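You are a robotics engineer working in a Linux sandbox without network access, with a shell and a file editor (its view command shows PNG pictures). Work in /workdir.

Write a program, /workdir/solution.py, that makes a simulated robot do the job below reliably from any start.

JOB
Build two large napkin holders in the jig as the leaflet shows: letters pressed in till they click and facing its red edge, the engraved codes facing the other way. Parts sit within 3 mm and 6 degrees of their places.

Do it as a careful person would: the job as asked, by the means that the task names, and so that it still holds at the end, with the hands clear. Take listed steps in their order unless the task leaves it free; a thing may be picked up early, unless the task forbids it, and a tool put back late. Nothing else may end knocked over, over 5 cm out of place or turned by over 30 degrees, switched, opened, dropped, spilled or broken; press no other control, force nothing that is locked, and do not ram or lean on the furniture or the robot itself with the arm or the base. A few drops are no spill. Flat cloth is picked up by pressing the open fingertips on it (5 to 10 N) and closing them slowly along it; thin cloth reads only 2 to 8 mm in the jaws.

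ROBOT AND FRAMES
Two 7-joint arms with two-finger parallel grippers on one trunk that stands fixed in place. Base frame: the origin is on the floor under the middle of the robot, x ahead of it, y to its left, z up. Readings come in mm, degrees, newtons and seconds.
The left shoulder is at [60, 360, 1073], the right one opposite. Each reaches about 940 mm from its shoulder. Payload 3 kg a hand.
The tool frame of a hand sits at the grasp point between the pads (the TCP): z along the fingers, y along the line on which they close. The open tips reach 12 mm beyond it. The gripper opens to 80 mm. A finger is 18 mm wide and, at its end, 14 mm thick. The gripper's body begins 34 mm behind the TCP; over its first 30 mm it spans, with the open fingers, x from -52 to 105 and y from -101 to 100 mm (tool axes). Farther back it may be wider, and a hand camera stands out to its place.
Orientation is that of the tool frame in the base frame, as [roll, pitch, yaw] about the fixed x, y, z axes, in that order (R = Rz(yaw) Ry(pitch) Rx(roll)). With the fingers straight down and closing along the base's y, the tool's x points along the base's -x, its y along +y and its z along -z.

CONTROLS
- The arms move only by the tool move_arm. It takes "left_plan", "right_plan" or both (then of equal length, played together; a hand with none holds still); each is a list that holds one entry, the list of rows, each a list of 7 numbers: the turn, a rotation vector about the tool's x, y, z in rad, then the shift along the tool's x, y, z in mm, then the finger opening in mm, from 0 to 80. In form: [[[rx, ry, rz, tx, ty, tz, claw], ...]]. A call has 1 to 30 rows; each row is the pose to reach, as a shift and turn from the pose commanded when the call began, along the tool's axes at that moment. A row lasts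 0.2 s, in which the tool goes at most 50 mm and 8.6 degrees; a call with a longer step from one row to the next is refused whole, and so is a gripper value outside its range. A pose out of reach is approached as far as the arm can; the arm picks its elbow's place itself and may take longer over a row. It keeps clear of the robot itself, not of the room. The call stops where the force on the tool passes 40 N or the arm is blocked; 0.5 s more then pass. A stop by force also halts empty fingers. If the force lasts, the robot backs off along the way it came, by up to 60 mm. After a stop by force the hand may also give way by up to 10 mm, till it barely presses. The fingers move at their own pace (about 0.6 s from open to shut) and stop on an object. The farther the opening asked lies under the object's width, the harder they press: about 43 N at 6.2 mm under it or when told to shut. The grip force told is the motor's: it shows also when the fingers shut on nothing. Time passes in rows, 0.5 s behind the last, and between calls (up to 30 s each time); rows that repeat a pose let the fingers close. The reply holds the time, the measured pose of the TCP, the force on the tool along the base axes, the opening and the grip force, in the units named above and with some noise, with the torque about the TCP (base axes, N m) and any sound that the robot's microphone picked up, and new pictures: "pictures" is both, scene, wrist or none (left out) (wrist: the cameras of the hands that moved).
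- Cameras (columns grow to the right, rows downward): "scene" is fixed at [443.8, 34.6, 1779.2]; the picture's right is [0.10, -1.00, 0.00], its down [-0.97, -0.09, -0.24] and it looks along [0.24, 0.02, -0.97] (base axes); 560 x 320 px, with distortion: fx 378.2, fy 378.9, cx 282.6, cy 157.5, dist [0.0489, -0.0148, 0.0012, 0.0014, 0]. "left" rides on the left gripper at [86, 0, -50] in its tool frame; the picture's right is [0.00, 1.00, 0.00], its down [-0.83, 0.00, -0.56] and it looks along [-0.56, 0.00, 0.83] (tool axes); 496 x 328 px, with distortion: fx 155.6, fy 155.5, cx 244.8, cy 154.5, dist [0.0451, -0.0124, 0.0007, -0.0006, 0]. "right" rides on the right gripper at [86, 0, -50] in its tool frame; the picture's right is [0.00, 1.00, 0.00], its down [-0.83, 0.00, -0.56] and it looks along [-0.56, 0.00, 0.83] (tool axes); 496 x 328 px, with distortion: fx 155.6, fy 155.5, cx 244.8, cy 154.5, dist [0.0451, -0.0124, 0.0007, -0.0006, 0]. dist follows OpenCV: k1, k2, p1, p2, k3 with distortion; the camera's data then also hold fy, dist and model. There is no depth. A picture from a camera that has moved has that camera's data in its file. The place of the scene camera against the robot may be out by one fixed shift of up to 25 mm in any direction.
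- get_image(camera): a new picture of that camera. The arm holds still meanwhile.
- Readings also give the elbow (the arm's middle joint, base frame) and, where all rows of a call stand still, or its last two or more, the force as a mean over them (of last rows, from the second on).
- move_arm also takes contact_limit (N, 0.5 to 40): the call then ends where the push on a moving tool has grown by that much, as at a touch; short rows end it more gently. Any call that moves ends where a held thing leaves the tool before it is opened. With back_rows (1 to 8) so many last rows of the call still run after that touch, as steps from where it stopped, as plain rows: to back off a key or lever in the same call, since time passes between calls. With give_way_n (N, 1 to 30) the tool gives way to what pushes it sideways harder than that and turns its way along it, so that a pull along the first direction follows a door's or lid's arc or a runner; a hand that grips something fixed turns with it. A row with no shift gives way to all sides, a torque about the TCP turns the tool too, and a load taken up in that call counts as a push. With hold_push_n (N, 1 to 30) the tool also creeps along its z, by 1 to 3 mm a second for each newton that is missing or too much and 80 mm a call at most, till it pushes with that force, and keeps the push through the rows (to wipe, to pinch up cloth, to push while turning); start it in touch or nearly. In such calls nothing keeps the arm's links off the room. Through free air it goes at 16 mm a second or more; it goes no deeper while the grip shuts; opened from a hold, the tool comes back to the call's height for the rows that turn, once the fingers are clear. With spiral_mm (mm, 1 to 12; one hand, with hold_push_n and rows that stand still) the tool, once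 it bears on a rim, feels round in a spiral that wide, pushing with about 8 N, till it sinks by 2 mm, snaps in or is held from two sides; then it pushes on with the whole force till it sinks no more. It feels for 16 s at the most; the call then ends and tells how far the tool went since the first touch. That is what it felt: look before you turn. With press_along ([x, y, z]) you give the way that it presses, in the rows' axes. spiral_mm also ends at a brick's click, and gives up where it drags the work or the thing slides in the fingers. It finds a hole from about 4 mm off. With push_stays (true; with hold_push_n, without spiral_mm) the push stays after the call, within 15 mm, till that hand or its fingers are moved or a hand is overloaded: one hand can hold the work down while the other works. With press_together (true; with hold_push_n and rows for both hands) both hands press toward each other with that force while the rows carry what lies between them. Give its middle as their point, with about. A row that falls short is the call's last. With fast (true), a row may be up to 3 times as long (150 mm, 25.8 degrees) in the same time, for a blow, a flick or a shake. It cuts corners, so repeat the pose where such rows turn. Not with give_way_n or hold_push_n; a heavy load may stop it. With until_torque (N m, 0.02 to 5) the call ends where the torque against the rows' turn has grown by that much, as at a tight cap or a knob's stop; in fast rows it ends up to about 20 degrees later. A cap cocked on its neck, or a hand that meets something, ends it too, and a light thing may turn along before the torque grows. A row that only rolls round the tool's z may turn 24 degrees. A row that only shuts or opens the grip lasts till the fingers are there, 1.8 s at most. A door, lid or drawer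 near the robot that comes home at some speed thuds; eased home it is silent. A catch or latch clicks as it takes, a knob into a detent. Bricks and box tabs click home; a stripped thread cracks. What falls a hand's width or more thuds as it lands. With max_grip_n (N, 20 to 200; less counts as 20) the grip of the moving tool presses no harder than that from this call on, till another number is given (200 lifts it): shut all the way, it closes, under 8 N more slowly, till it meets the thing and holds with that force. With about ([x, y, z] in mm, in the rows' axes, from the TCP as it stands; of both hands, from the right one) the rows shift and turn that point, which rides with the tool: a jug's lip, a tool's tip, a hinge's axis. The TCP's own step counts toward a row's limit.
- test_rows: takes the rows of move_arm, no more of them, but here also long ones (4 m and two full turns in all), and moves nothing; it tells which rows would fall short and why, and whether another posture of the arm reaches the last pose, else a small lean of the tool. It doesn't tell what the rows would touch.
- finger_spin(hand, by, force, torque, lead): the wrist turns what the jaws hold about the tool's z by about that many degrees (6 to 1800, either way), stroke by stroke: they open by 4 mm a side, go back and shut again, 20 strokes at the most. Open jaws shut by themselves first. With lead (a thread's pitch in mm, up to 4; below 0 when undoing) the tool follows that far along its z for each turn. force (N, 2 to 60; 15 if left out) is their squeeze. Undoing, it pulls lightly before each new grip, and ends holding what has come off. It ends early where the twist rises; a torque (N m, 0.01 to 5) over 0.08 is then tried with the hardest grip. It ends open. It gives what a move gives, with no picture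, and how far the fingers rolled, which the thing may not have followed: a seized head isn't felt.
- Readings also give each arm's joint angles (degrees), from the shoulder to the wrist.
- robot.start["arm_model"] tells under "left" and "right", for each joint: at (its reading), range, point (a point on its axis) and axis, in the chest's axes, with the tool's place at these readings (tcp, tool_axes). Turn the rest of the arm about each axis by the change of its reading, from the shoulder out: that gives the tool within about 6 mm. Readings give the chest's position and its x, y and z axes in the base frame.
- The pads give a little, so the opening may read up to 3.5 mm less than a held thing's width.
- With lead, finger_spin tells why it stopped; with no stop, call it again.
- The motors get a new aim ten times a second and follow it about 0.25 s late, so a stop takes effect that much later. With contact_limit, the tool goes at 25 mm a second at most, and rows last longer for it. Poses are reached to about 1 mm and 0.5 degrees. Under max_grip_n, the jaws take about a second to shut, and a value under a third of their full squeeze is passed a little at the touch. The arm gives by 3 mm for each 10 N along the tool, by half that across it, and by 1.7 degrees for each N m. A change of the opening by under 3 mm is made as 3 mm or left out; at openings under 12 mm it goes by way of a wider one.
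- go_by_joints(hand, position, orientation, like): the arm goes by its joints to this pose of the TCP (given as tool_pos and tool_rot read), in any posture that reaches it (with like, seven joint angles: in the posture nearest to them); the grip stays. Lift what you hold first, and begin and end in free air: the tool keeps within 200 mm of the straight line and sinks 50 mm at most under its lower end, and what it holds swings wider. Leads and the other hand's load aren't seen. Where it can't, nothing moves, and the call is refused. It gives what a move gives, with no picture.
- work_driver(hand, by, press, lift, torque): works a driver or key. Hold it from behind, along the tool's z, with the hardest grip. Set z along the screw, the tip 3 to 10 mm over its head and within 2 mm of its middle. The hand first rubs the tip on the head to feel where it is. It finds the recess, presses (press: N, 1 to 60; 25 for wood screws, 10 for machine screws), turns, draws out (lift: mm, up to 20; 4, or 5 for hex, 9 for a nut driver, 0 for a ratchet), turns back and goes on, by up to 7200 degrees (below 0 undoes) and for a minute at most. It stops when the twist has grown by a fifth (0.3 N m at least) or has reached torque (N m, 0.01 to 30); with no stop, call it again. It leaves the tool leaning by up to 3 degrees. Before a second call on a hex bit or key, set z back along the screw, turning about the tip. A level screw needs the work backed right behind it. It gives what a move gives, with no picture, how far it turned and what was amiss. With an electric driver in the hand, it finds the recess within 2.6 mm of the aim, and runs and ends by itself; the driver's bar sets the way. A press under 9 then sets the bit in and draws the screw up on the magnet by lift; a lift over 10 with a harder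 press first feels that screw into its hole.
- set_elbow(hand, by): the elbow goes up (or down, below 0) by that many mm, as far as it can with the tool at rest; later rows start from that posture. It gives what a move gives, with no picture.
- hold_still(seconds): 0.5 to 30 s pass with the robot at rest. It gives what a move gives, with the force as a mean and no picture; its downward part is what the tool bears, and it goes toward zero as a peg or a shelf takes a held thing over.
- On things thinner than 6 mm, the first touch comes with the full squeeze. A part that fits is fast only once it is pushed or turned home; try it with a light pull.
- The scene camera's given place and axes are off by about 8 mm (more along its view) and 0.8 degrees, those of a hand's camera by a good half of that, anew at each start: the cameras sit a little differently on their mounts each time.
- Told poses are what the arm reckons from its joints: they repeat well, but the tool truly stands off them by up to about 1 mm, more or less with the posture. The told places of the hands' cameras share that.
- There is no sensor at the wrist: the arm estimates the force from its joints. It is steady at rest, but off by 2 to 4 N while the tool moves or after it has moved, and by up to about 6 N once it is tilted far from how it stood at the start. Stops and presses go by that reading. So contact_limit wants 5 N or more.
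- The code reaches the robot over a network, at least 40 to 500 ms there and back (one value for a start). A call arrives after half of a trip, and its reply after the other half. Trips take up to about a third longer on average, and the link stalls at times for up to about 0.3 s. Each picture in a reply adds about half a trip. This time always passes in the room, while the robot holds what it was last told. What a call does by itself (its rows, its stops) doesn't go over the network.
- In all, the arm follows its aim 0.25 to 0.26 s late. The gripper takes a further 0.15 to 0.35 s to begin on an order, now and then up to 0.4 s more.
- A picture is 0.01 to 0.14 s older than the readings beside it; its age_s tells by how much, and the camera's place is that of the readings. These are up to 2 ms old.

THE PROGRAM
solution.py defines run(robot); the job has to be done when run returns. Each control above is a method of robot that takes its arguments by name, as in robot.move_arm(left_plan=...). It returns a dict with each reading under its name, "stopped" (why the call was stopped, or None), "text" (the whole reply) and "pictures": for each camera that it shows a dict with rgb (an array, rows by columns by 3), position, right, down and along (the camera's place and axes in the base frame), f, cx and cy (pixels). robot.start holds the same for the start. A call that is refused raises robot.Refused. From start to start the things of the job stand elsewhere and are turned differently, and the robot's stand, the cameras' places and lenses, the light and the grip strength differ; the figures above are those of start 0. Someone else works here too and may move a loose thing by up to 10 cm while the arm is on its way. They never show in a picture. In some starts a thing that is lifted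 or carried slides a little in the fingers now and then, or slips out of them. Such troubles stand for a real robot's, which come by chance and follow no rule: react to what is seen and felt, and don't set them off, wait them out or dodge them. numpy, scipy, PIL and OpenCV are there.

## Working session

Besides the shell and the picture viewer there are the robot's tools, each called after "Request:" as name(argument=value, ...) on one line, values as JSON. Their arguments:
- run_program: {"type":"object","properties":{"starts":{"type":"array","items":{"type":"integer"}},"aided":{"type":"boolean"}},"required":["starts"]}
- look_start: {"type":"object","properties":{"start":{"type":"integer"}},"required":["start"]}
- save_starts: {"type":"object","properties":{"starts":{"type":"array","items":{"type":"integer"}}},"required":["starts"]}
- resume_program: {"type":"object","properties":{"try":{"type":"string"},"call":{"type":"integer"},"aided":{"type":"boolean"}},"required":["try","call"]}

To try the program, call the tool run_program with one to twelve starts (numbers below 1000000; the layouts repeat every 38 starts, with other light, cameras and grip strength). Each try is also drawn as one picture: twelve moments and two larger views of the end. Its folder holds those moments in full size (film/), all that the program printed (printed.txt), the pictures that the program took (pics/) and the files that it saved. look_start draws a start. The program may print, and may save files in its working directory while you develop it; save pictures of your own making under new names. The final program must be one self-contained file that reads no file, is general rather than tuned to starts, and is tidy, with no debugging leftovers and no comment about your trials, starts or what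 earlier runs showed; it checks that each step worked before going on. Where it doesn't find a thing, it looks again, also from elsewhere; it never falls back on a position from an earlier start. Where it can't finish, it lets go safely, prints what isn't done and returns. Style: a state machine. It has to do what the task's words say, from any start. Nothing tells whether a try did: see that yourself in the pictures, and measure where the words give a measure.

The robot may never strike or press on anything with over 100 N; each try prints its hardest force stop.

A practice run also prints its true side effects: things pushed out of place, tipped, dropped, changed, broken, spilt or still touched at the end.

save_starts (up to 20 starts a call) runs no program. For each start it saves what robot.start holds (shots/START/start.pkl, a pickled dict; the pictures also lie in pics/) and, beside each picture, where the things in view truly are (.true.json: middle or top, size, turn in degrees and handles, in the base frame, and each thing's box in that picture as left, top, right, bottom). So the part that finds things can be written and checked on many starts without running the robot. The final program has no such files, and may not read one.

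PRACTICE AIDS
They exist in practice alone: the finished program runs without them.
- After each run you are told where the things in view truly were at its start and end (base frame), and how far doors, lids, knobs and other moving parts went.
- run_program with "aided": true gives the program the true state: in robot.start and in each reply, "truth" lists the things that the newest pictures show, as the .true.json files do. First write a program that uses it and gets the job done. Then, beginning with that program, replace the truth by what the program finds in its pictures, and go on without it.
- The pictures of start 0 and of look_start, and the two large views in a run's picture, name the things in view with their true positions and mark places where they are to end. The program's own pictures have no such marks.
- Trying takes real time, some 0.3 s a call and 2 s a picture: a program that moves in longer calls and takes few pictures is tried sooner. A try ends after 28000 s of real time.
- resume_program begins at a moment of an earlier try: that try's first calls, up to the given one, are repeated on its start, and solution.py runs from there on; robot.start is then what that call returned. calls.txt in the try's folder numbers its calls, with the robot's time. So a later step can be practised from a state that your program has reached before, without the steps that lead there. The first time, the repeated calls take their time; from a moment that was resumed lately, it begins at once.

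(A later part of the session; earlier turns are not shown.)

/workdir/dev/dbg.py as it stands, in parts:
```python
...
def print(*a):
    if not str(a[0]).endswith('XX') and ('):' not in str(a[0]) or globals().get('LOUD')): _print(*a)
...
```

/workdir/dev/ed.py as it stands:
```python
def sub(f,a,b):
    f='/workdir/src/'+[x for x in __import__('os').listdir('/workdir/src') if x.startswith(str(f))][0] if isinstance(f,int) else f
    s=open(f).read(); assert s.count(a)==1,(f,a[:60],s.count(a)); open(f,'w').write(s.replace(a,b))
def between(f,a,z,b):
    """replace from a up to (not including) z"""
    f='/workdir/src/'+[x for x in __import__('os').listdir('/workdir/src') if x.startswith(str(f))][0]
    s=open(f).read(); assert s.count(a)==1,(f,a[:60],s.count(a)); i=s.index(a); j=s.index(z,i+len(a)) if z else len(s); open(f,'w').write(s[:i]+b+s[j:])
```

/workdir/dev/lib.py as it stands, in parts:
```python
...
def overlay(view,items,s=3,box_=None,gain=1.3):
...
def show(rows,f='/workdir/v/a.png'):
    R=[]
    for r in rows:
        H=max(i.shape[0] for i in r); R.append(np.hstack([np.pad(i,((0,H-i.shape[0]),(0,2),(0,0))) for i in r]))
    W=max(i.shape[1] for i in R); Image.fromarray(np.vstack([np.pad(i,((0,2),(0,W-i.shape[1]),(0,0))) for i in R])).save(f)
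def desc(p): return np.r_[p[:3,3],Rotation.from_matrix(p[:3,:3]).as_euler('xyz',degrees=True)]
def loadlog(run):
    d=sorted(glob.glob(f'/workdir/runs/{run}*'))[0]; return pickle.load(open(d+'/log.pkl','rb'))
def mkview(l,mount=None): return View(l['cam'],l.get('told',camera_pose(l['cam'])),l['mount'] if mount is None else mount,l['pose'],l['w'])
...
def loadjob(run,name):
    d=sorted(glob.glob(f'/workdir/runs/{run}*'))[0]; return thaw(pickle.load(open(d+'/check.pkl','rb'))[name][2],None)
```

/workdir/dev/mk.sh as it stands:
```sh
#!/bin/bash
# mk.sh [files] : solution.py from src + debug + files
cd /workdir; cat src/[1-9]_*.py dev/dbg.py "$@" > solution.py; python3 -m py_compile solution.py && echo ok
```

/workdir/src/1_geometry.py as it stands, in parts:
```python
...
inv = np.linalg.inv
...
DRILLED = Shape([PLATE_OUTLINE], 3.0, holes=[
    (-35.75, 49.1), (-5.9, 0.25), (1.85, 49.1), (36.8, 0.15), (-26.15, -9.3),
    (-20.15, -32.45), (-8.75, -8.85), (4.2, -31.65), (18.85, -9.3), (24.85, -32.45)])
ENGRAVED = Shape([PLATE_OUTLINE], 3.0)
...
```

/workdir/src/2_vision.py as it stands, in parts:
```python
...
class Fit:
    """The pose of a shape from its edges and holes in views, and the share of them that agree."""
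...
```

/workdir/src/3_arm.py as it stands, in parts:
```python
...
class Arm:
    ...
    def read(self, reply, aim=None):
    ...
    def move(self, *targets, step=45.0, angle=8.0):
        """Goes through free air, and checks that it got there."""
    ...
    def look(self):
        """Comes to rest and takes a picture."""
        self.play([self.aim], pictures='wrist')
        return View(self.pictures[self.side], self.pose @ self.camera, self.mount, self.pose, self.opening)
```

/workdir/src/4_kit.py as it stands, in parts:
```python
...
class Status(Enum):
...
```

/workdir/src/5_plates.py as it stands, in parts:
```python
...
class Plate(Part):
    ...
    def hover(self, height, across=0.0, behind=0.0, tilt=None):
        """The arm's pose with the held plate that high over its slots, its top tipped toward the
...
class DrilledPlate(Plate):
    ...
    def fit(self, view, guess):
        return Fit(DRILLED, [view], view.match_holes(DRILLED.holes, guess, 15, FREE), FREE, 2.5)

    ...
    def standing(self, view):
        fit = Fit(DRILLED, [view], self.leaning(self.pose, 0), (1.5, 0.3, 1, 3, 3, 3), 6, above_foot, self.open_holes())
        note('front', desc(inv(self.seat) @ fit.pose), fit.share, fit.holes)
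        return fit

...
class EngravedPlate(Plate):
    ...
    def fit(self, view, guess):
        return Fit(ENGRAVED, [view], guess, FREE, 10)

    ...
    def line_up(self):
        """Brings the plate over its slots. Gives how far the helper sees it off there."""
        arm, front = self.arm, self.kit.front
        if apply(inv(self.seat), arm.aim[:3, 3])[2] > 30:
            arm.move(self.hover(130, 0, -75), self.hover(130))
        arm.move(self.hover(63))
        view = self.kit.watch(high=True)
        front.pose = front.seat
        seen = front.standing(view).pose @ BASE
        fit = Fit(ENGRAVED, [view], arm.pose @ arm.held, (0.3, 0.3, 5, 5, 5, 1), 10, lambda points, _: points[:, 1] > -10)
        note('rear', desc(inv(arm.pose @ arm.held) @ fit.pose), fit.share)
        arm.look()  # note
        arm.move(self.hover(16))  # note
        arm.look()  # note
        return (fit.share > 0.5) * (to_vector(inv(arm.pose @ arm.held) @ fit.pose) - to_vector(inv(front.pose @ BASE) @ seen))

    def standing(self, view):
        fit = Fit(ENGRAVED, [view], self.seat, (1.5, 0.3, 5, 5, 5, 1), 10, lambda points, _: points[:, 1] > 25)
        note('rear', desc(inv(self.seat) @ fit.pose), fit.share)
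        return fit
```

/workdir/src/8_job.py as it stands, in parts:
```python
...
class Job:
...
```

View /workdir/v/a.png

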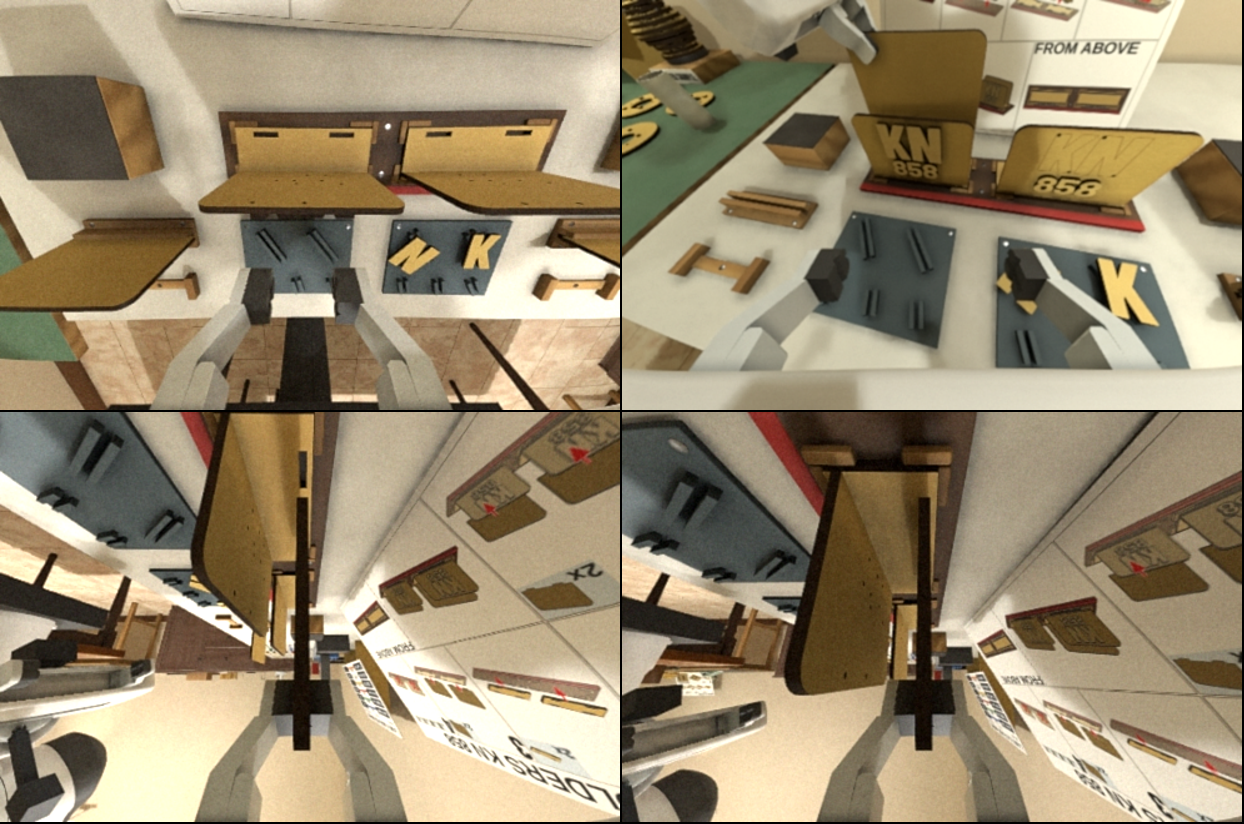

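```bash
cd /workdir; python3 - <<'EOF'
exec(open('/workdir/dev/ed.py').read())
sub(5,"""        arm.look()  # note
        arm.move(self.hover(16))  # note
        arm.look()  # note
""","")
EOF
dev/mk.sh dev/s.py; cat > dev/b2.py <<'EOF'
exec(open('/workdir/dev/lib.py').read())
log=loadlog('073'); job=loadjob('073','INSTALL:left_engraved_plate'); part=job.part; arm=part.arm; front=part.kit.front
v=mkview(log[3]); front.pose=front.seat
pose=part.hover(63)@arm.held
f1=front.standing(v); f2=Fit(ENGRAVED,[v],pose,(0.3,0.3,5,5,5,1),10,lambda p,_:p[:,1]>-10)
print(f1.share,f2.share,desc(inv(pose)@f2.pose))
show([[overlay(v,[(DRILLED,f1.pose),(ENGRAVED,f2.pose)],5,True)]])
EOF
python3 dev/b2.py
```

```text
ok
0.6306306306306306 0.5056179775280899 [-0.55  0.68  0.03  0.   -0.04 -0.34]
```

View /workdir/v/a.png

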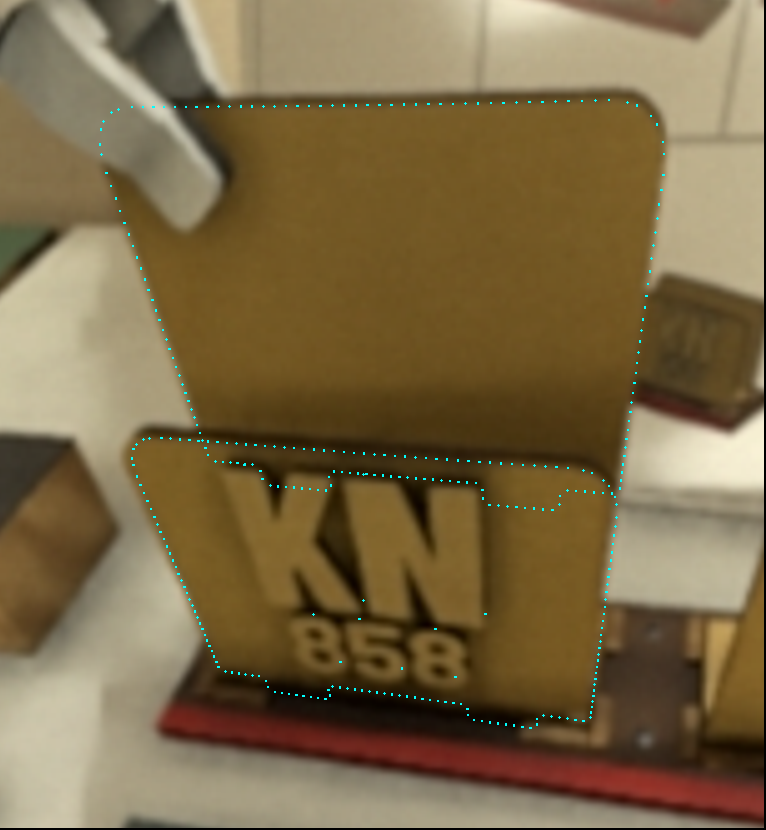

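```bash
cd /workdir; python3 - <<'EOF'
exec(open('/workdir/dev/ed.py').read())
sub(5,"lambda points, _: points[:, 1] > -10)","lambda points, _: points[:, 1] > -35)")
sub(5,"return (fit.share > 0.5) *","return (fit.share > 0.35) *")
EOF
cat >> dev/collect.py <<'EOF'
_recover=Job.recover
def recover(self):
    s=_recover(self)
    if self.part.status is Status.LEFT and any(a.load for a in self.arms): raise Stop
    return s
Job.recover=recover
EOF
dev/mk.sh dev/collect.py
```

```text
ok
```

Request:
run_program(starts=[26,12,13,1,3,19,4,11,10,5,8,9], aided=true)

```text
start 26: the program ran to its end; ended at 2085 s after 1124 calls; force stops 0; side effects: none; picture: runs/074_start26/film.png
truly, at the start (base frame, mm): large slotted foot middle [605.0, 220.0, 758.0], turned -90.0 degrees; large engraved plate middle [695.0, 220.0, 804.0], turned -90.0 degrees; large drilled plate middle [828.0, 220.0, 797.0], turned -90.0 degrees; large slotted foot middle [605.0, -410.0, 758.0], turned -90.0 degrees; large engraved plate middle [695.0, -410.0, 804.0], turned -90.0 degrees; large drilled plate middle [828.0, -410.0, 797.0], turned -90.0 degrees; large letter k middle [676.0, 46.0, 755.0], turned -90.0 degrees; large letter n middle [676.0, -26.0, 755.0], turned -90.0 degrees; large digit eight middle [608.0, 10.0, 755.0], turned -90.0 degrees; large digit five middle [608.0, 62.0, 755.0], turned -90.0 degrees; large digit eight middle [608.0, -42.0, 755.0], turned -90.0 degrees; large letter k middle [676.0, -236.0, 755.0], turned -90.0 degrees; large letter n middle [676.0, -164.0, 755.0], turned -90.0 degrees; large digit eight middle [608.0, -148.0, 755.0], turned -90.0 degrees; large digit five middle [608.0, -252.0, 755.0], turned -90.0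 degrees; large digit eight middle [608.0, -200.0, 755.0], turned -90.0 degrees
truly, at the end (base frame, mm): large slotted foot middle [805.0, 0.0, 753.0], turned -90.0 degrees; large engraved plate middle [827.0, -1.0, 806.0], turned 90.0 degrees; large drilled plate middle [783.0, -191.0, 805.0], turned -89.0 degrees; large slotted foot middle [805.0, -190.0, 753.0], turned -90.0 degrees; large engraved plate middle [827.0, -190.0, 806.0], turned 91.0 degrees; large drilled plate middle [783.0, 0.0, 805.0], turned -91.0 degrees; large letter k middle [780.0, 21.0, 830.0], turned -91.0 degrees; large letter n middle [779.0, -19.0, 830.0], turned -91.0 degrees; large digit eight middle [780.0, 23.0, 785.0], turned -91.0 degrees; large digit five middle [779.0, 1.0, 785.0], turned -91.0 degrees; large digit eight middle [779.0, -22.0, 785.0], turned -91.0 degrees; large letter k middle [779.0, -170.0, 830.0], turned -89.0 degrees; large letter n middle [779.0, -210.0, 830.0], turned -89.0 degrees; large digit eight middle [780.0, -212.0, 785.0], turned -89.0 degrees; large digit five middle [779.0, -190.0, 785.0], turned -89.0 degrees; large digit eight middle [779.0, -167.0, 785.0], turned -89.0 degrees
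Not done: the right engraved plate is not fitted

start 12: the program ran to its end; ended at 1872 s after 1013 calls; force stops 0; side effects: none; picture: runs/074_start12/film.png
truly, at the start (base frame, mm): large slotted foot middle [605.0, 420.0, 758.0], turned -90.0 degrees; large engraved plate middle [695.0, 420.0, 804.0], turned -90.0 degrees; large drilled plate middle [828.0, 420.0, 797.0], turned -90.0 degrees; large slotted foot middle [605.0, -210.0, 758.0], turned -90.0 degrees; large engraved plate middle [695.0, -210.0, 804.0], turned -90.0 degrees; large drilled plate middle [828.0, -210.0, 797.0], turned -90.0 degrees; large letter k middle [676.0, 246.0, 755.0], turned -90.0 degrees; large letter n middle [676.0, 174.0, 755.0], turned -90.0 degrees; large digit eight middle [608.0, 210.0, 755.0], turned -90.0 degrees; large digit five middle [608.0, 262.0, 755.0], turned -90.0 degrees; large digit eight middle [608.0, 158.0, 755.0], turned -90.0 degrees; large letter k middle [676.0, -36.0, 755.0], turned -90.0 degrees; large letter n middle [676.0, 36.0, 755.0], turned -90.0 degrees; large digit eight middle [608.0, 52.0, 755.0], turned -90.0 degrees; large digit five middle [608.0, -52.0, 755.0], turned -90.0 degrees; large digit eight middle [608.0, 0.0, 755.0], turned -90.0 degrees
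truly, at the end (base frame, mm): large slotted foot middle [805.0, 200.0, 753.0], turned -90.0 degrees; large engraved plate middle [827.0, 200.0, 806.0], turned 90.0 degrees; large drilled plate middle [783.0, 10.0, 805.0], turned -89.0 degrees; large slotted foot middle [805.0, 10.0, 753.0], turned -90.0 degrees; large engraved plate middle [827.0, 10.0, 806.0], turned 90.0 degrees; large drilled plate middle [783.0, 200.0, 805.0], turned -91.0 degrees; large letter k middle [780.0, 221.0, 830.0], turned -91.0 degrees; large letter n middle [779.0, 181.0, 830.0], turned -91.0 degrees; large digit eight middle [780.0, 224.0, 785.0], turned -91.0 degrees; large digit five middle [779.0, 201.0, 785.0], turned -91.0 degrees; large digit eight middle [779.0, 179.0, 785.0], turned -91.0 degrees; large letter k middle [779.0, 30.0, 830.0], turned -89.0 degrees; large letter n middle [780.0, -9.0, 830.0], turned -89.0 degrees; large digit eight middle [780.0, -12.0, 785.0], turned -89.0 degrees; large digit five middle [779.0, 10.0, 785.0], turned -89.0 degrees; large digit eight middle [813.0, -157.0, 750.0], turned -3.0 degrees
Not done: the right first 8 is not fitted

start 13: the program ran to its end; ended at 1828 s after 1010 calls; force stops 0; side effects: none; picture: runs/074_start13/film.png
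truly, at the start (base frame, mm): large slotted foot middle [605.0, 220.0, 758.0], turned -90.0 degrees; large engraved plate middle [695.0, 220.0, 804.0], turned -90.0 degrees; large drilled plate middle [828.0, 220.0, 797.0], turned -90.0 degrees; large slotted foot middle [605.0, -410.0, 758.0], turned -90.0 degrees; large engraved plate middle [695.0, -410.0, 804.0], turned -90.0 degrees; large drilled plate middle [827.0, -410.0, 797.0], turned -90.0 degrees; large letter k middle [676.0, 46.0, 755.0], turned -90.0 degrees; large letter n middle [676.0, -26.0, 755.0], turned -90.0 degrees; large digit eight middle [608.0, 10.0, 755.0], turned -90.0 degrees; large digit five middle [608.0, 62.0, 755.0], turned -90.0 degrees; large digit eight middle [608.0, -42.0, 755.0], turned -90.0 degrees; large letter k middle [676.0, -236.0, 755.0], turned -90.0 degrees; large letter n middle [676.0, -164.0, 755.0], turned -90.0 degrees; large digit eight middle [608.0, -148.0, 755.0], turned -90.0 degrees; large digit five middle [608.0, -252.0, 755.0], turned -90.0 degrees; large digit eight middle [608.0, -200.0, 755.0], turned -90.0 degrees
truly, at the end (base frame, mm): large slotted foot middle [805.0, 0.0, 753.0], turned -90.0 degrees; large engraved plate middle [827.0, 0.0, 806.0], turned 89.0 degrees; large drilled plate middle [783.0, -190.0, 805.0], turned -89.0 degrees; large slotted foot middle [805.0, -190.0, 753.0], turned -90.0 degrees; large engraved plate middle [827.0, -189.0, 806.0], turned 90.0 degrees; large drilled plate middle [783.0, 0.0, 805.0], turned -91.0 degrees; large letter k middle [779.0, 21.0, 830.0], turned -91.0 degrees; large letter n middle [779.0, -19.0, 830.0], turned -91.0 degrees; large digit eight middle [780.0, 24.0, 785.0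], turned -91.0 degrees; large digit five middle [779.0, 1.0, 785.0], turned -91.0 degrees; large digit eight middle [779.0, -21.0, 785.0], turned -91.0 degrees; large letter k middle [779.0, -169.0, 830.0], turned -89.0 degrees; large letter n middle [779.0, -209.0, 830.0], turned -89.0 degrees; large digit eight middle [779.0, -212.0, 785.0], turned -89.0 degrees; large digit five middle [779.0, -189.0, 785.0], turned -89.0 degrees; large digit eight middle [779.0, -167.0, 785.0], turned -89.0 degrees
Both napkin holders are built.

start 1: the program ran to its end; ended at 1775 s after 1010 calls; force stops 0; side effects: none; picture: runs/074_start1/film.png
truly, at the start (base frame, mm): large slotted foot middle [555.0, 320.0, 758.0], turned -90.0 degrees; large engraved plate middle [645.0, 320.0, 804.0], turned -90.0 degrees; large drilled plate middle [778.0, 320.0, 797.0], turned -90.0 degrees; large slotted foot middle [555.0, -310.0, 758.0], turned -90.0 degrees; large engraved plate middle [645.0, -310.0, 804.0], turned -90.0 degrees; large drilled plate middle [778.0, -310.0, 797.0], turned -90.0 degrees; large letter k middle [626.0, 146.0, 755.0], turned -90.0 degrees; large letter n middle [626.0, 74.0, 755.0], turned -90.0 degrees; large digit eight middle [558.0, 110.0, 755.0], turned -90.0 degrees; large digit five middle [558.0, 162.0, 755.0], turned -90.0 degrees; large digit eight middle [558.0, 58.0, 755.0], turned -90.0 degrees; large letter k middle [626.0, -136.0, 755.0], turned -90.0 degrees; large letter n middle [626.0, -64.0, 755.0], turned -90.0 degrees; large digit eight middle [558.0, -48.0, 755.0], turned -90.0 degrees; large digit five middle [558.0, -152.0, 755.0], turned -90.0 degrees; large digit eight middle [558.0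, -100.0, 755.0], turned -90.0 degrees
truly, at the end (base frame, mm): large slotted foot middle [754.0, 101.0, 753.0], turned -90.0 degrees; large engraved plate middle [777.0, 101.0, 806.0], turned 90.0 degrees; large drilled plate middle [733.0, -90.0, 805.0], turned -89.0 degrees; large slotted foot middle [755.0, -90.0, 753.0], turned -90.0 degrees; large engraved plate middle [777.0, -89.0, 806.0], turned 90.0 degrees; large drilled plate middle [732.0, 101.0, 805.0], turned -90.0 degrees; large letter k middle [729.0, 121.0, 830.0], turned -90.0 degrees; large letter n middle [686.0, 162.0, 748.0], turned -10.0 degrees; large digit eight middle [729.0, 124.0, 785.0], turned -90.0 degrees; large digit five middle [729.0, 101.0, 785.0], turned -90.0 degrees; large digit eight middle [729.0, 79.0, 785.0], turned -90.0 degrees; large letter k middle [729.0, -69.0, 830.0], turned -89.0 degrees; large letter n middle [730.0, -109.0, 830.0], turned -89.0 degrees; large digit eight middle [730.0, -112.0, 785.0], turned -89.0 degrees; large digit five middle [729.0, -89.0, 785.0], turned -89.0 degrees; large digit eight middle [729.0, -67.0, 785.0], turned -89.0 degrees
Not done: the left N is not fitted

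start 3: the program ran to its end; ended at 1201 s after 627 calls; force stops 0; side effects: none; picture: runs/074_start3/film.png
truly, at the start (base frame, mm): large slotted foot middle [605.0, 370.0, 758.0], turned -90.0 degrees; large engraved plate middle [695.0, 370.0, 804.0], turned -90.0 degrees; large drilled plate middle [828.0, 370.0, 797.0], turned -90.0 degrees; large slotted foot middle [605.0, -260.0, 758.0], turned -90.0 degrees; large engraved plate middle [695.0, -260.0, 804.0], turned -90.0 degrees; large drilled plate middle [827.0, -260.0, 797.0], turned -90.0 degrees; large letter k middle [676.0, 196.0, 755.0], turned -90.0 degrees; large letter n middle [676.0, 124.0, 755.0], turned -90.0 degrees; large digit eight middle [608.0, 160.0, 755.0], turned -90.0 degrees; large digit five middle [608.0, 212.0, 755.0], turned -90.0 degrees; large digit eight middle [608.0, 108.0, 755.0], turned -90.0 degrees; large letter k middle [676.0, -86.0, 755.0], turned -90.0 degrees; large letter n middle [676.0, -14.0, 755.0], turned -90.0 degrees; large digit eight middle [608.0, 2.0, 755.0], turned -90.0 degrees; large digit five middle [608.0, -102.0, 755.0], turned -90.0 degrees; large digit eight middle [608.0, -50.0, 755.0], turned -90.0 degrees
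truly, at the end (base frame, mm): large slotted foot middle [805.0, 149.0, 753.0], turned -90.0 degrees; large engraved plate middle [827.0, 149.0, 806.0], turned 90.0 degrees; large drilled plate middle [808.0, 371.0, 797.0], turned -86.0 degrees; large slotted foot middle [805.0, -40.0, 753.0], turned -90.0 degrees; large engraved plate middle [695.0, -260.0, 804.0], turned -90.0 degrees; large drilled plate middle [782.0, 149.0, 805.0], turned -90.0 degrees; large letter k middle [779.0, 170.0, 830.0], turned -90.0 degrees; large letter n middle [653.0, 186.0, 755.0], turned -46.0 degrees; large digit eight middle [779.0, 172.0, 785.0], turned -90.0 degrees; large digit five middle [779.0, 150.0, 785.0], turned -90.0 degrees; large digit eight middle [779.0, 127.0, 785.0], turned -90.0 degrees; large letter k middle [676.0, -86.0, 755.0], turned -90.0 degrees; large letter n middle [664.0, -23.0, 755.0], turned -90.0 degrees; large digit eight middle [608.0, 2.0, 755.0], turned -90.0 degrees; large digit five middle [608.0, -102.0, 755.0], turned -90.0 degrees; large digit eight middle [608.0, -50.0, 755.0], turned -90.0 degrees
Not done: the right drilled plate is not fitted; the left N is not fitted; the right first 8 is not fitted; the right 5 is not fitted; the right last 8 is not fitted; the right K is not fitted; the right N is not fitted; the right engraved plate is not fitted

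start 19: the program ran to its end; ended at 1414 s after 698 calls; force stops 0; side effects: none; picture: runs/074_start19/film.png
truly, at the start (base frame, mm): large slotted foot middle [505.0, 270.0, 758.0], turned -90.0 degrees; large engraved plate middle [595.0, 270.0, 804.0], turned -90.0 degrees; large drilled plate middle [728.0, 270.0, 797.0], turned -90.0 degrees; large slotted foot middle [505.0, -360.0, 758.0], turned -90.0 degrees; large engraved plate middle [595.0, -360.0, 804.0], turned -90.0 degrees; large drilled plate middle [727.0, -360.0, 797.0], turned -90.0 degrees; large letter k middle [576.0, 96.0, 755.0], turned -90.0 degrees; large letter n middle [576.0, 24.0, 755.0], turned -90.0 degrees; large digit eight middle [508.0, 60.0, 755.0], turned -90.0 degrees; large digit five middle [508.0, 112.0, 755.0], turned -90.0 degrees; large digit eight middle [508.0, 8.0, 755.0], turned -90.0 degrees; large letter k middle [576.0, -186.0, 755.0], turned -90.0 degrees; large letter n middle [576.0, -114.0, 755.0], turned -90.0 degrees; large digit eight middle [508.0, -98.0, 755.0], turned -90.0 degrees; large digit five middle [508.0, -202.0, 755.0], turned -90.0 degrees; large digit eight middle [508.0, -150.0, 755.0], turned -90.0 degrees
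truly, at the end (base frame, mm): large slotted foot middle [705.0, 50.0, 753.0], turned -90.0 degrees; large engraved plate middle [728.0, 51.0, 806.0], turned 90.0 degrees; large drilled plate middle [728.0, 270.0, 797.0], turned -90.0 degrees; large slotted foot middle [455.0, -360.0, 751.0], turned -100.0 degrees; large engraved plate middle [595.0, -360.0, 804.0], turned -90.0 degrees; large drilled plate middle [683.0, 51.0, 805.0], turned -90.0 degrees; large letter k middle [680.0, 71.0, 830.0], turned -90.0 degrees; large letter n middle [680.0, 32.0, 830.0], turned -90.0 degrees; large digit eight middle [680.0, 74.0, 785.0], turned -90.0 degrees; large digit five middle [680.0, 52.0, 785.0], turned -90.0 degrees; large digit eight middle [680.0, 29.0, 785.0], turned -90.0 degrees; large letter k middle [576.0, -186.0, 755.0], turned -90.0 degrees; large letter n middle [565.0, -123.0, 755.0], turned -90.0 degrees; large digit eight middle [508.0, -98.0, 755.0], turned -90.0 degrees; large digit five middle [508.0, -202.0, 755.0], turned -90.0 degrees; large digit eight middle [508.0, -150.0, 755.0], turned -90.0 degrees
Not done: the right foot is not fitted; the right drilled plate is not fitted; the right first 8 is not fitted; the right 5 is not fitted; the right last 8 is not fitted; the right K is not fitted; the right N is not fitted; the right engraved plate is not fitted

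start 4: the program ran to its end; ended at 2217 s after 1086 calls; force stops 0; side effects: none; picture: runs/074_start4/film.png
truly, at the start (base frame, mm): large slotted foot middle [655.0, 320.0, 758.0], turned -90.0 degrees; large engraved plate middle [745.0, 320.0, 804.0], turned -90.0 degrees; large drilled plate middle [878.0, 320.0, 797.0], turned -90.0 degrees; large slotted foot middle [655.0, -310.0, 758.0], turned -90.0 degrees; large engraved plate middle [745.0, -310.0, 804.0], turned -90.0 degrees; large drilled plate middle [877.0, -310.0, 797.0], turned -90.0 degrees; large letter k middle [726.0, 146.0, 755.0], turned -90.0 degrees; large letter n middle [726.0, 74.0, 755.0], turned -90.0 degrees; large digit eight middle [658.0, 110.0, 755.0], turned -90.0 degrees; large digit five middle [658.0, 162.0, 755.0], turned -90.0 degrees; large digit eight middle [658.0, 58.0, 755.0], turned -90.0 degrees; large letter k middle [726.0, -136.0, 755.0], turned -90.0 degrees; large letter n middle [726.0, -64.0, 755.0], turned -90.0 degrees; large digit eight middle [658.0, -48.0, 755.0], turned -90.0 degrees; large digit five middle [658.0, -152.0, 755.0], turned -90.0 degrees; large digit eight middle [658.0, -100.0, 755.0], turned -90.0 degrees
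truly, at the end (base frame, mm): large slotted foot middle [855.0, 100.0, 753.0], turned -90.0 degrees; large engraved plate middle [877.0, 100.0, 806.0], turned 90.0 degrees; large drilled plate middle [832.0, -90.0, 805.0], turned -90.0 degrees; large slotted foot middle [855.0, -90.0, 753.0], turned -90.0 degrees; large engraved plate middle [877.0, -89.0, 806.0], turned 90.0 degrees; large drilled plate middle [833.0, 100.0, 805.0], turned -90.0 degrees; large letter k middle [830.0, 121.0, 830.0], turned -90.0 degrees; large letter n middle [829.0, 81.0, 830.0], turned -90.0 degrees; large digit eight middle [812.0, 134.0, 759.0], turned 89.0 degrees; large digit five middle [829.0, 101.0, 785.0], turned -90.0 degrees; large digit eight middle [829.0, 79.0, 785.0], turned -90.0 degrees; large letter k middle [829.0, -69.0, 830.0], turned -90.0 degrees; large letter n middle [829.0, -109.0, 830.0], turned -90.0 degrees; large digit eight middle [776.0, -100.0, 745.0], turned -173.0 degrees; large digit five middle [829.0, -89.0, 785.0], turned -90.0 degrees; large digit eight middle [829.0, -67.0, 785.0], turned -90.0 degrees
Not done: the left first 8 is not fitted; the right last 8 is not fitted

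start 11: the program ran to its end; ended at 2181 s after 1046 calls; force stops 0; side effects: none; picture: runs/074_start11/film.png
truly, at the start (base frame, mm): large slotted foot middle [605.0, 220.0, 758.0], turned -90.0 degrees; large engraved plate middle [695.0, 220.0, 804.0], turned -90.0 degrees; large drilled plate middle [828.0, 220.0, 797.0], turned -90.0 degrees; large slotted foot middle [605.0, -410.0, 758.0], turned -90.0 degrees; large engraved plate middle [695.0, -410.0, 804.0], turned -90.0 degrees; large drilled plate middle [828.0, -410.0, 797.0], turned -90.0 degrees; large letter k middle [676.0, 46.0, 755.0], turned -90.0 degrees; large letter n middle [676.0, -26.0, 755.0], turned -90.0 degrees; large digit eight middle [608.0, 10.0, 755.0], turned -90.0 degrees; large digit five middle [608.0, 62.0, 755.0], turned -90.0 degrees; large digit eight middle [608.0, -42.0, 755.0], turned -90.0 degrees; large letter k middle [676.0, -236.0, 755.0], turned -90.0 degrees; large letter n middle [676.0, -164.0, 755.0], turned -90.0 degrees; large digit eight middle [608.0, -148.0, 755.0], turned -90.0 degrees; large digit five middle [608.0, -252.0, 755.0], turned -90.0 degrees; large digit eight middle [608.0, -200.0, 755.0], turned -90.0 degrees
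truly, at the end (base frame, mm): large slotted foot middle [805.0, 0.0, 753.0], turned -90.0 degrees; large engraved plate middle [827.0, -1.0, 806.0], turned 89.0 degrees; large drilled plate middle [783.0, -190.0, 805.0], turned -90.0 degrees; large slotted foot middle [805.0, -190.0, 753.0], turned -90.0 degrees; large engraved plate middle [827.0, -190.0, 806.0], turned 90.0 degrees; large drilled plate middle [783.0, 0.0, 805.0], turned -91.0 degrees; large letter k middle [780.0, 21.0, 830.0], turned -91.0 degrees; large letter n middle [779.0, -19.0, 830.0], turned -91.0 degrees; large digit eight middle [780.0, 23.0, 785.0], turned -91.0 degrees; large digit five middle [779.0, 1.0, 785.0], turned -91.0 degrees; large digit eight middle [779.0, -22.0, 785.0], turned -91.0 degrees; large letter k middle [779.0, -169.0, 830.0], turned -90.0 degrees; large letter n middle [780.0, -209.0, 830.0], turned -90.0 degrees; large digit eight middle [780.0, -212.0, 785.0], turned -90.0 degrees; large digit five middle [779.0, -189.0, 785.0], turned -90.0 degrees; large digit eight middle [779.0, -167.0, 785.0], turned -90.0 degrees
Not done: the right engraved plate is not fitted

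start 10: the program ran to its end; ended at 1123 s after 638 calls; force stops 0; side effects: none; picture: runs/074_start10/film.png
truly, at the start (base frame, mm): large slotted foot middle [605.0, 270.0, 758.0], turned -90.0 degrees; large engraved plate middle [695.0, 270.0, 804.0], turned -90.0 degrees; large drilled plate middle [828.0, 270.0, 797.0], turned -90.0 degrees; large slotted foot middle [605.0, -360.0, 758.0], turned -90.0 degrees; large engraved plate middle [695.0, -360.0, 804.0], turned -90.0 degrees; large drilled plate middle [827.0, -360.0, 797.0], turned -90.0 degrees; large letter k middle [676.0, 96.0, 755.0], turned -90.0 degrees; large letter n middle [676.0, 24.0, 755.0], turned -90.0 degrees; large digit eight middle [608.0, 60.0, 755.0], turned -90.0 degrees; large digit five middle [608.0, 112.0, 755.0], turned -90.0 degrees; large digit eight middle [608.0, 8.0, 755.0], turned -90.0 degrees; large letter k middle [676.0, -186.0, 755.0], turned -90.0 degrees; large letter n middle [676.0, -114.0, 755.0], turned -90.0 degrees; large digit eight middle [608.0, -98.0, 755.0], turned -90.0 degrees; large digit five middle [608.0, -202.0, 755.0], turned -90.0 degrees; large digit eight middle [608.0, -150.0, 755.0], turned -90.0 degrees
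truly, at the end (base frame, mm): large slotted foot middle [805.0, 50.0, 753.0], turned -90.0 degrees; large engraved plate middle [827.0, 50.0, 806.0], turned 90.0 degrees; large drilled plate middle [828.0, 270.0, 797.0], turned -90.0 degrees; large slotted foot middle [805.0, -140.0, 753.0], turned -90.0 degrees; large engraved plate middle [695.0, -360.0, 804.0], turned -90.0 degrees; large drilled plate middle [783.0, 50.0, 805.0], turned -91.0 degrees; large letter k middle [780.0, 71.0, 830.0], turned -91.0 degrees; large letter n middle [779.0, 31.0, 830.0], turned -91.0 degrees; large digit eight middle [780.0, 74.0, 785.0], turned -91.0 degrees; large digit five middle [779.0, 51.0, 785.0], turned -91.0 degrees; large digit eight middle [779.0, 29.0, 785.0], turned -91.0 degrees; large letter k middle [676.0, -186.0, 755.0], turned -90.0 degrees; large letter n middle [664.0, -123.0, 755.0], turned -90.0 degrees; large digit eight middle [608.0, -98.0, 755.0], turned -90.0 degrees; large digit five middle [608.0, -202.0, 755.0], turned -90.0 degrees; large digit eight middle [608.0, -150.0, 755.0], turned -90.0 degrees
Not done: the right foot is not fitted; the right drilled plate is not fitted; the right first 8 is not fitted; the right 5 is not fitted; the right last 8 is not fitted; the right K is not fitted; the right N is not fitted; the right engraved plate is not fitted

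start 5: the program ran to its end; ended at 2084 s after 1122 calls; force stops 1, the hardest at 40 N; side effects: none; picture: runs/074_start5/film.png
truly, at the start (base frame, mm): large slotted foot middle [505.0, 420.0, 758.0], turned -90.0 degrees; large engraved plate middle [595.0, 420.0, 804.0], turned -90.0 degrees; large drilled plate middle [728.0, 420.0, 797.0], turned -90.0 degrees; large slotted foot middle [505.0, -210.0, 758.0], turned -90.0 degrees; large engraved plate middle [595.0, -210.0, 804.0], turned -90.0 degrees; large drilled plate middle [727.0, -210.0, 797.0], turned -90.0 degrees; large letter k middle [576.0, 246.0, 755.0], turned -90.0 degrees; large letter n middle [576.0, 174.0, 755.0], turned -90.0 degrees; large digit eight middle [508.0, 210.0, 755.0], turned -90.0 degrees; large digit five middle [508.0, 262.0, 755.0], turned -90.0 degrees; large digit eight middle [508.0, 158.0, 755.0], turned -90.0 degrees; large letter k middle [576.0, -36.0, 755.0], turned -90.0 degrees; large letter n middle [576.0, 36.0, 755.0], turned -90.0 degrees; large digit eight middle [508.0, 52.0, 755.0], turned -90.0 degrees; large digit five middle [508.0, -52.0, 755.0], turned -90.0 degrees; large digit eight middle [508.0, 0.0, 755.0], turned -90.0 degrees
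truly, at the end (base frame, mm): large slotted foot middle [705.0, 200.0, 753.0], turned -90.0 degrees; large engraved plate middle [727.0, 200.0, 806.0], turned 89.0 degrees; large drilled plate middle [683.0, 9.0, 805.0], turned -89.0 degrees; large slotted foot middle [705.0, 10.0, 753.0], turned -90.0 degrees; large engraved plate middle [727.0, 9.0, 806.0], turned 91.0 degrees; large drilled plate middle [683.0, 200.0, 805.0], turned -90.0 degrees; large letter k middle [680.0, 221.0, 830.0], turned -90.0 degrees; large letter n middle [679.0, 181.0, 830.0], turned -90.0 degrees; large digit eight middle [680.0, 224.0, 785.0], turned -90.0 degrees; large digit five middle [679.0, 201.0, 785.0], turned -90.0 degrees; large digit eight middle [679.0, 179.0, 785.0], turned -90.0 degrees; large letter k middle [679.0, 30.0, 830.0], turned -89.0 degrees; large letter n middle [680.0, -10.0, 830.0], turned -89.0 degrees; large digit eight middle [611.0, -7.0, 751.0], turned -30.0 degrees; large digit five middle [679.0, 10.0, 785.0], turned -89.0 degrees; large digit eight middle [527.0, -22.0, 751.0], turned 50.0 degrees
Not done: the right first 8 is not fitted; the right last 8 is not fitted

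start 8: the program ran to its end; ended at 2392 s after 1092 calls; force stops 0; side effects: none; picture: runs/074_start8/film.png
truly, at the start (base frame, mm): large slotted foot middle [605.0, 320.0, 758.0], turned -90.0 degrees; large engraved plate middle [695.0, 320.0, 804.0], turned -90.0 degrees; large drilled plate middle [828.0, 320.0, 797.0], turned -90.0 degrees; large slotted foot middle [605.0, -310.0, 758.0], turned -90.0 degrees; large engraved plate middle [695.0, -310.0, 804.0], turned -90.0 degrees; large drilled plate middle [827.0, -310.0, 797.0], turned -90.0 degrees; large letter k middle [676.0, 146.0, 755.0], turned -90.0 degrees; large letter n middle [676.0, 74.0, 755.0], turned -90.0 degrees; large digit eight middle [608.0, 110.0, 755.0], turned -90.0 degrees; large digit five middle [608.0, 162.0, 755.0], turned -90.0 degrees; large digit eight middle [608.0, 58.0, 755.0], turned -90.0 degrees; large letter k middle [676.0, -136.0, 755.0], turned -90.0 degrees; large letter n middle [676.0, -64.0, 755.0], turned -90.0 degrees; large digit eight middle [608.0, -48.0, 755.0], turned -90.0 degrees; large digit five middle [608.0, -152.0, 755.0], turned -90.0 degrees; large digit eight middle [608.0, -100.0, 755.0], turned -90.0 degrees
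truly, at the end (base frame, mm): large slotted foot middle [805.0, 99.0, 753.0], turned -90.0 degrees; large engraved plate middle [827.0, 99.0, 806.0], turned 89.0 degrees; large drilled plate middle [783.0, -90.0, 805.0], turned -89.0 degrees; large slotted foot middle [805.0, -90.0, 753.0], turned -90.0 degrees; large engraved plate middle [827.0, -90.0, 806.0], turned 90.0 degrees; large drilled plate middle [783.0, 100.0, 805.0], turned -91.0 degrees; large letter k middle [780.0, 121.0, 830.0], turned -91.0 degrees; large letter n middle [779.0, 81.0, 830.0], turned -91.0 degrees; large digit eight middle [780.0, 123.0, 785.0], turned -91.0 degrees; large digit five middle [730.0, 123.0, 745.0], turned -143.0 degrees; large digit eight middle [779.0, 78.0, 785.0], turned -91.0 degrees; large letter k middle [625.0, -102.0, 755.0], turned -167.0 degrees; large letter n middle [779.0, -109.0, 830.0], turned -89.0 degrees; large digit eight middle [779.0, -112.0, 785.0], turned -89.0 degrees; large digit five middle [779.0, -89.0, 785.0], turned -89.0 degrees; large digit eight middle [779.0, -67.0, 785.0], turned -89.0 degrees
Not done: the left 5 is not fitted; the right K is not fitted

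start 9: the program ran to its end; ended at 1973 s after 1044 calls; force stops 0; side effects: none; picture: runs/074_start9/film.png
truly, at the start (base frame, mm): large slotted foot middle [505.0, 220.0, 758.0], turned -90.0 degrees; large engraved plate middle [595.0, 220.0, 804.0], turned -90.0 degrees; large drilled plate middle [728.0, 220.0, 797.0], turned -90.0 degrees; large slotted foot middle [505.0, -410.0, 758.0], turned -90.0 degrees; large engraved plate middle [595.0, -410.0, 804.0], turned -90.0 degrees; large drilled plate middle [728.0, -410.0, 797.0], turned -90.0 degrees; large letter k middle [576.0, 46.0, 755.0], turned -90.0 degrees; large letter n middle [576.0, -26.0, 755.0], turned -90.0 degrees; large digit eight middle [508.0, 10.0, 755.0], turned -90.0 degrees; large digit five middle [508.0, 62.0, 755.0], turned -90.0 degrees; large digit eight middle [508.0, -42.0, 755.0], turned -90.0 degrees; large letter k middle [576.0, -236.0, 755.0], turned -90.0 degrees; large letter n middle [576.0, -164.0, 755.0], turned -90.0 degrees; large digit eight middle [508.0, -148.0, 755.0], turned -90.0 degrees; large digit five middle [508.0, -252.0, 755.0], turned -90.0 degrees; large digit eight middle [508.0, -200.0, 755.0], turned -90.0 degrees
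truly, at the end (base frame, mm): large slotted foot middle [705.0, 0.0, 753.0], turned -90.0 degrees; large engraved plate middle [727.0, -1.0, 806.0], turned 90.0 degrees; large drilled plate middle [683.0, -190.0, 805.0], turned -89.0 degrees; large slotted foot middle [705.0, -190.0, 753.0], turned -90.0 degrees; large engraved plate middle [727.0, -195.0, 814.0], turned 90.0 degrees; large drilled plate middle [683.0, 0.0, 805.0], turned -91.0 degrees; large letter k middle [680.0, 21.0, 830.0], turned -91.0 degrees; large letter n middle [679.0, -19.0, 830.0], turned -91.0 degrees; large digit eight middle [680.0, 23.0, 785.0], turned -91.0 degrees; large digit five middle [679.0, 1.0, 785.0], turned -91.0 degrees; large digit eight middle [679.0, -22.0, 785.0], turned -91.0 degrees; large letter k middle [679.0, -170.0, 830.0], turned -89.0 degrees; large letter n middle [680.0, -210.0, 830.0], turned -89.0 degrees; large digit eight middle [680.0, -212.0, 785.0], turned -89.0 degrees; large digit five middle [679.0, -190.0, 785.0], turned -89.0 degrees; large digit eight middle [679.0, -167.0, 785.0], turned -89.0 degrees
Not done: the right engraved plate is not fitted
```

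```bash
cd /workdir; python3 dev/sum1.py 074
```

```text
## s/074_start1 
  left_5: |66(0.0,0.3) 6N 7.5/8.9 4N 7.4/8.7 |69(0.0,1.4) 7N 8.3/9.0 6N 7.8/8.4 |72(0.0,-0.8) 6N 7.6/7.9 3N 6.8/7.2 5N 6.5/7.1 P16c
  left_N: !lost <86 INST it slipped out of the left hand>
  SEARCH:left_N+: Glost [ -82 -107 72 ] lies [-157 -69 0 ] -10 00 4
  end 1775 s
## /074_start10 
  right_foot: !lost <41 INST it slipped out of the right hand>
  SEARCH:right_foot: Glost [95 0 20 ] lies [94 -0 5 ] -90 00 0
  end 1123 s
## /074_start11 
  right_engraved_plate: i i i <120 INST it does not stand in its slots>
  SEARCH:right_engraved_plate: Glost [94 19 57 ] lies [95 22 57 ] 90 00 90
  end 2181 s
## /074_start12 
  right_first_8: !lost <86 INST it slipped out of the right hand>
  SEARCH:right_first_8: Glost [ 112 -139 57 ] lies [262 8 1 ] -3 00 90
  end 1871 s
## /074_start13 
  end 1828 s
## /074_start19 
  right_foot: !lost <39 TAKE it slipped out of the right hand>
  SEARCH:right_foot: Glost [ 315 -229 44 ] lies [ 315 -250 3 ] -100 00 14
  left_K: <72 INST it has slid in the fingers>
  left_engraved_plate: i i i i i i i i i <85 INST its tabs did not find their slots> i
  end 1414 s
## /074_start26 
  right_foot: d d d
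  right_engraved_plate: i <116 INST it does not stand in its slots>
  SEARCH:right_engraved_plate: Glost [95 19 57 ] lies [95 22 58 ] 91 00 90
  end 2085 s
## s/074_start3 
  right_drilled_plate: !lost <51 INST it slipped out of the left hand>
  SEARCH:right_drilled_plate: Glost [-315 22 140 ] lies [-316 3 49 ] -86 00 0
  left_N: !lost <78 INST it slipped out of the left hand>
  SEARCH:left_N+: Glost [-103 -147 51 ] lies [-131 -152 7 ] -46 00 0
  end 1201 s
## s/074_start4 
  left_first_8: !lost <62 INST it slipped out of the left hand>
  SEARCH:left_first_8: Glost [-121 -38 37 ] lies [-129 -44 11 ] 89 00 90
  right_last_8: !lost <103 INST it slipped out of the right hand>
  SEARCH:right_last_8: Glost [117 -97 36 ] lies [105 -79 -4 ] -173 00 24
  end 2217 s
## s/074_start5 
  right_first_8: !lost <83 INST it slipped out of the right hand>
  SEARCH:right_first_8: Glost [ 107 -140 57 ] lies [ 129 -184 8 ] 25 00 90
  right_5: !40 N <91 TAKE the right hand did not get hold of it>
  right_last_8: <103 INST it has slid in the fingers> !lost <103 RECO it slipped out of the right hand>
  SEARCH:right_last_8: Glost [ 99 -156 43 ] lies [111 -94 3 ] -30 00 180
  end 2083 s
## s/074_start8 
  left_5: |65(0.0,0.3) 3N 8.0/9.3 7N 6.2/7.8 6N 6.2/7.4 P33- P32- P32- <68 INST it did not click>
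  SEARCH:left_5: Glost [-95 -32 37 ] lies [-117 -75 -2 ] -143 00 17
  right_K: !lost <108 INST it slipped out of the right hand>
  SEARCH:right_K: Glost [ 104 -153 53 ] lies [ 106 -179 9 ] -170 00 20
  end 2392 s
## s/074_start9 
  right_engraved_plate: i <119 INST it does not stand in its slots>
  SEARCH:right_engraved_plate: Glost [94 19 57 ] lies [100 21 65 ] 90 00 90
  end 1973 s
```

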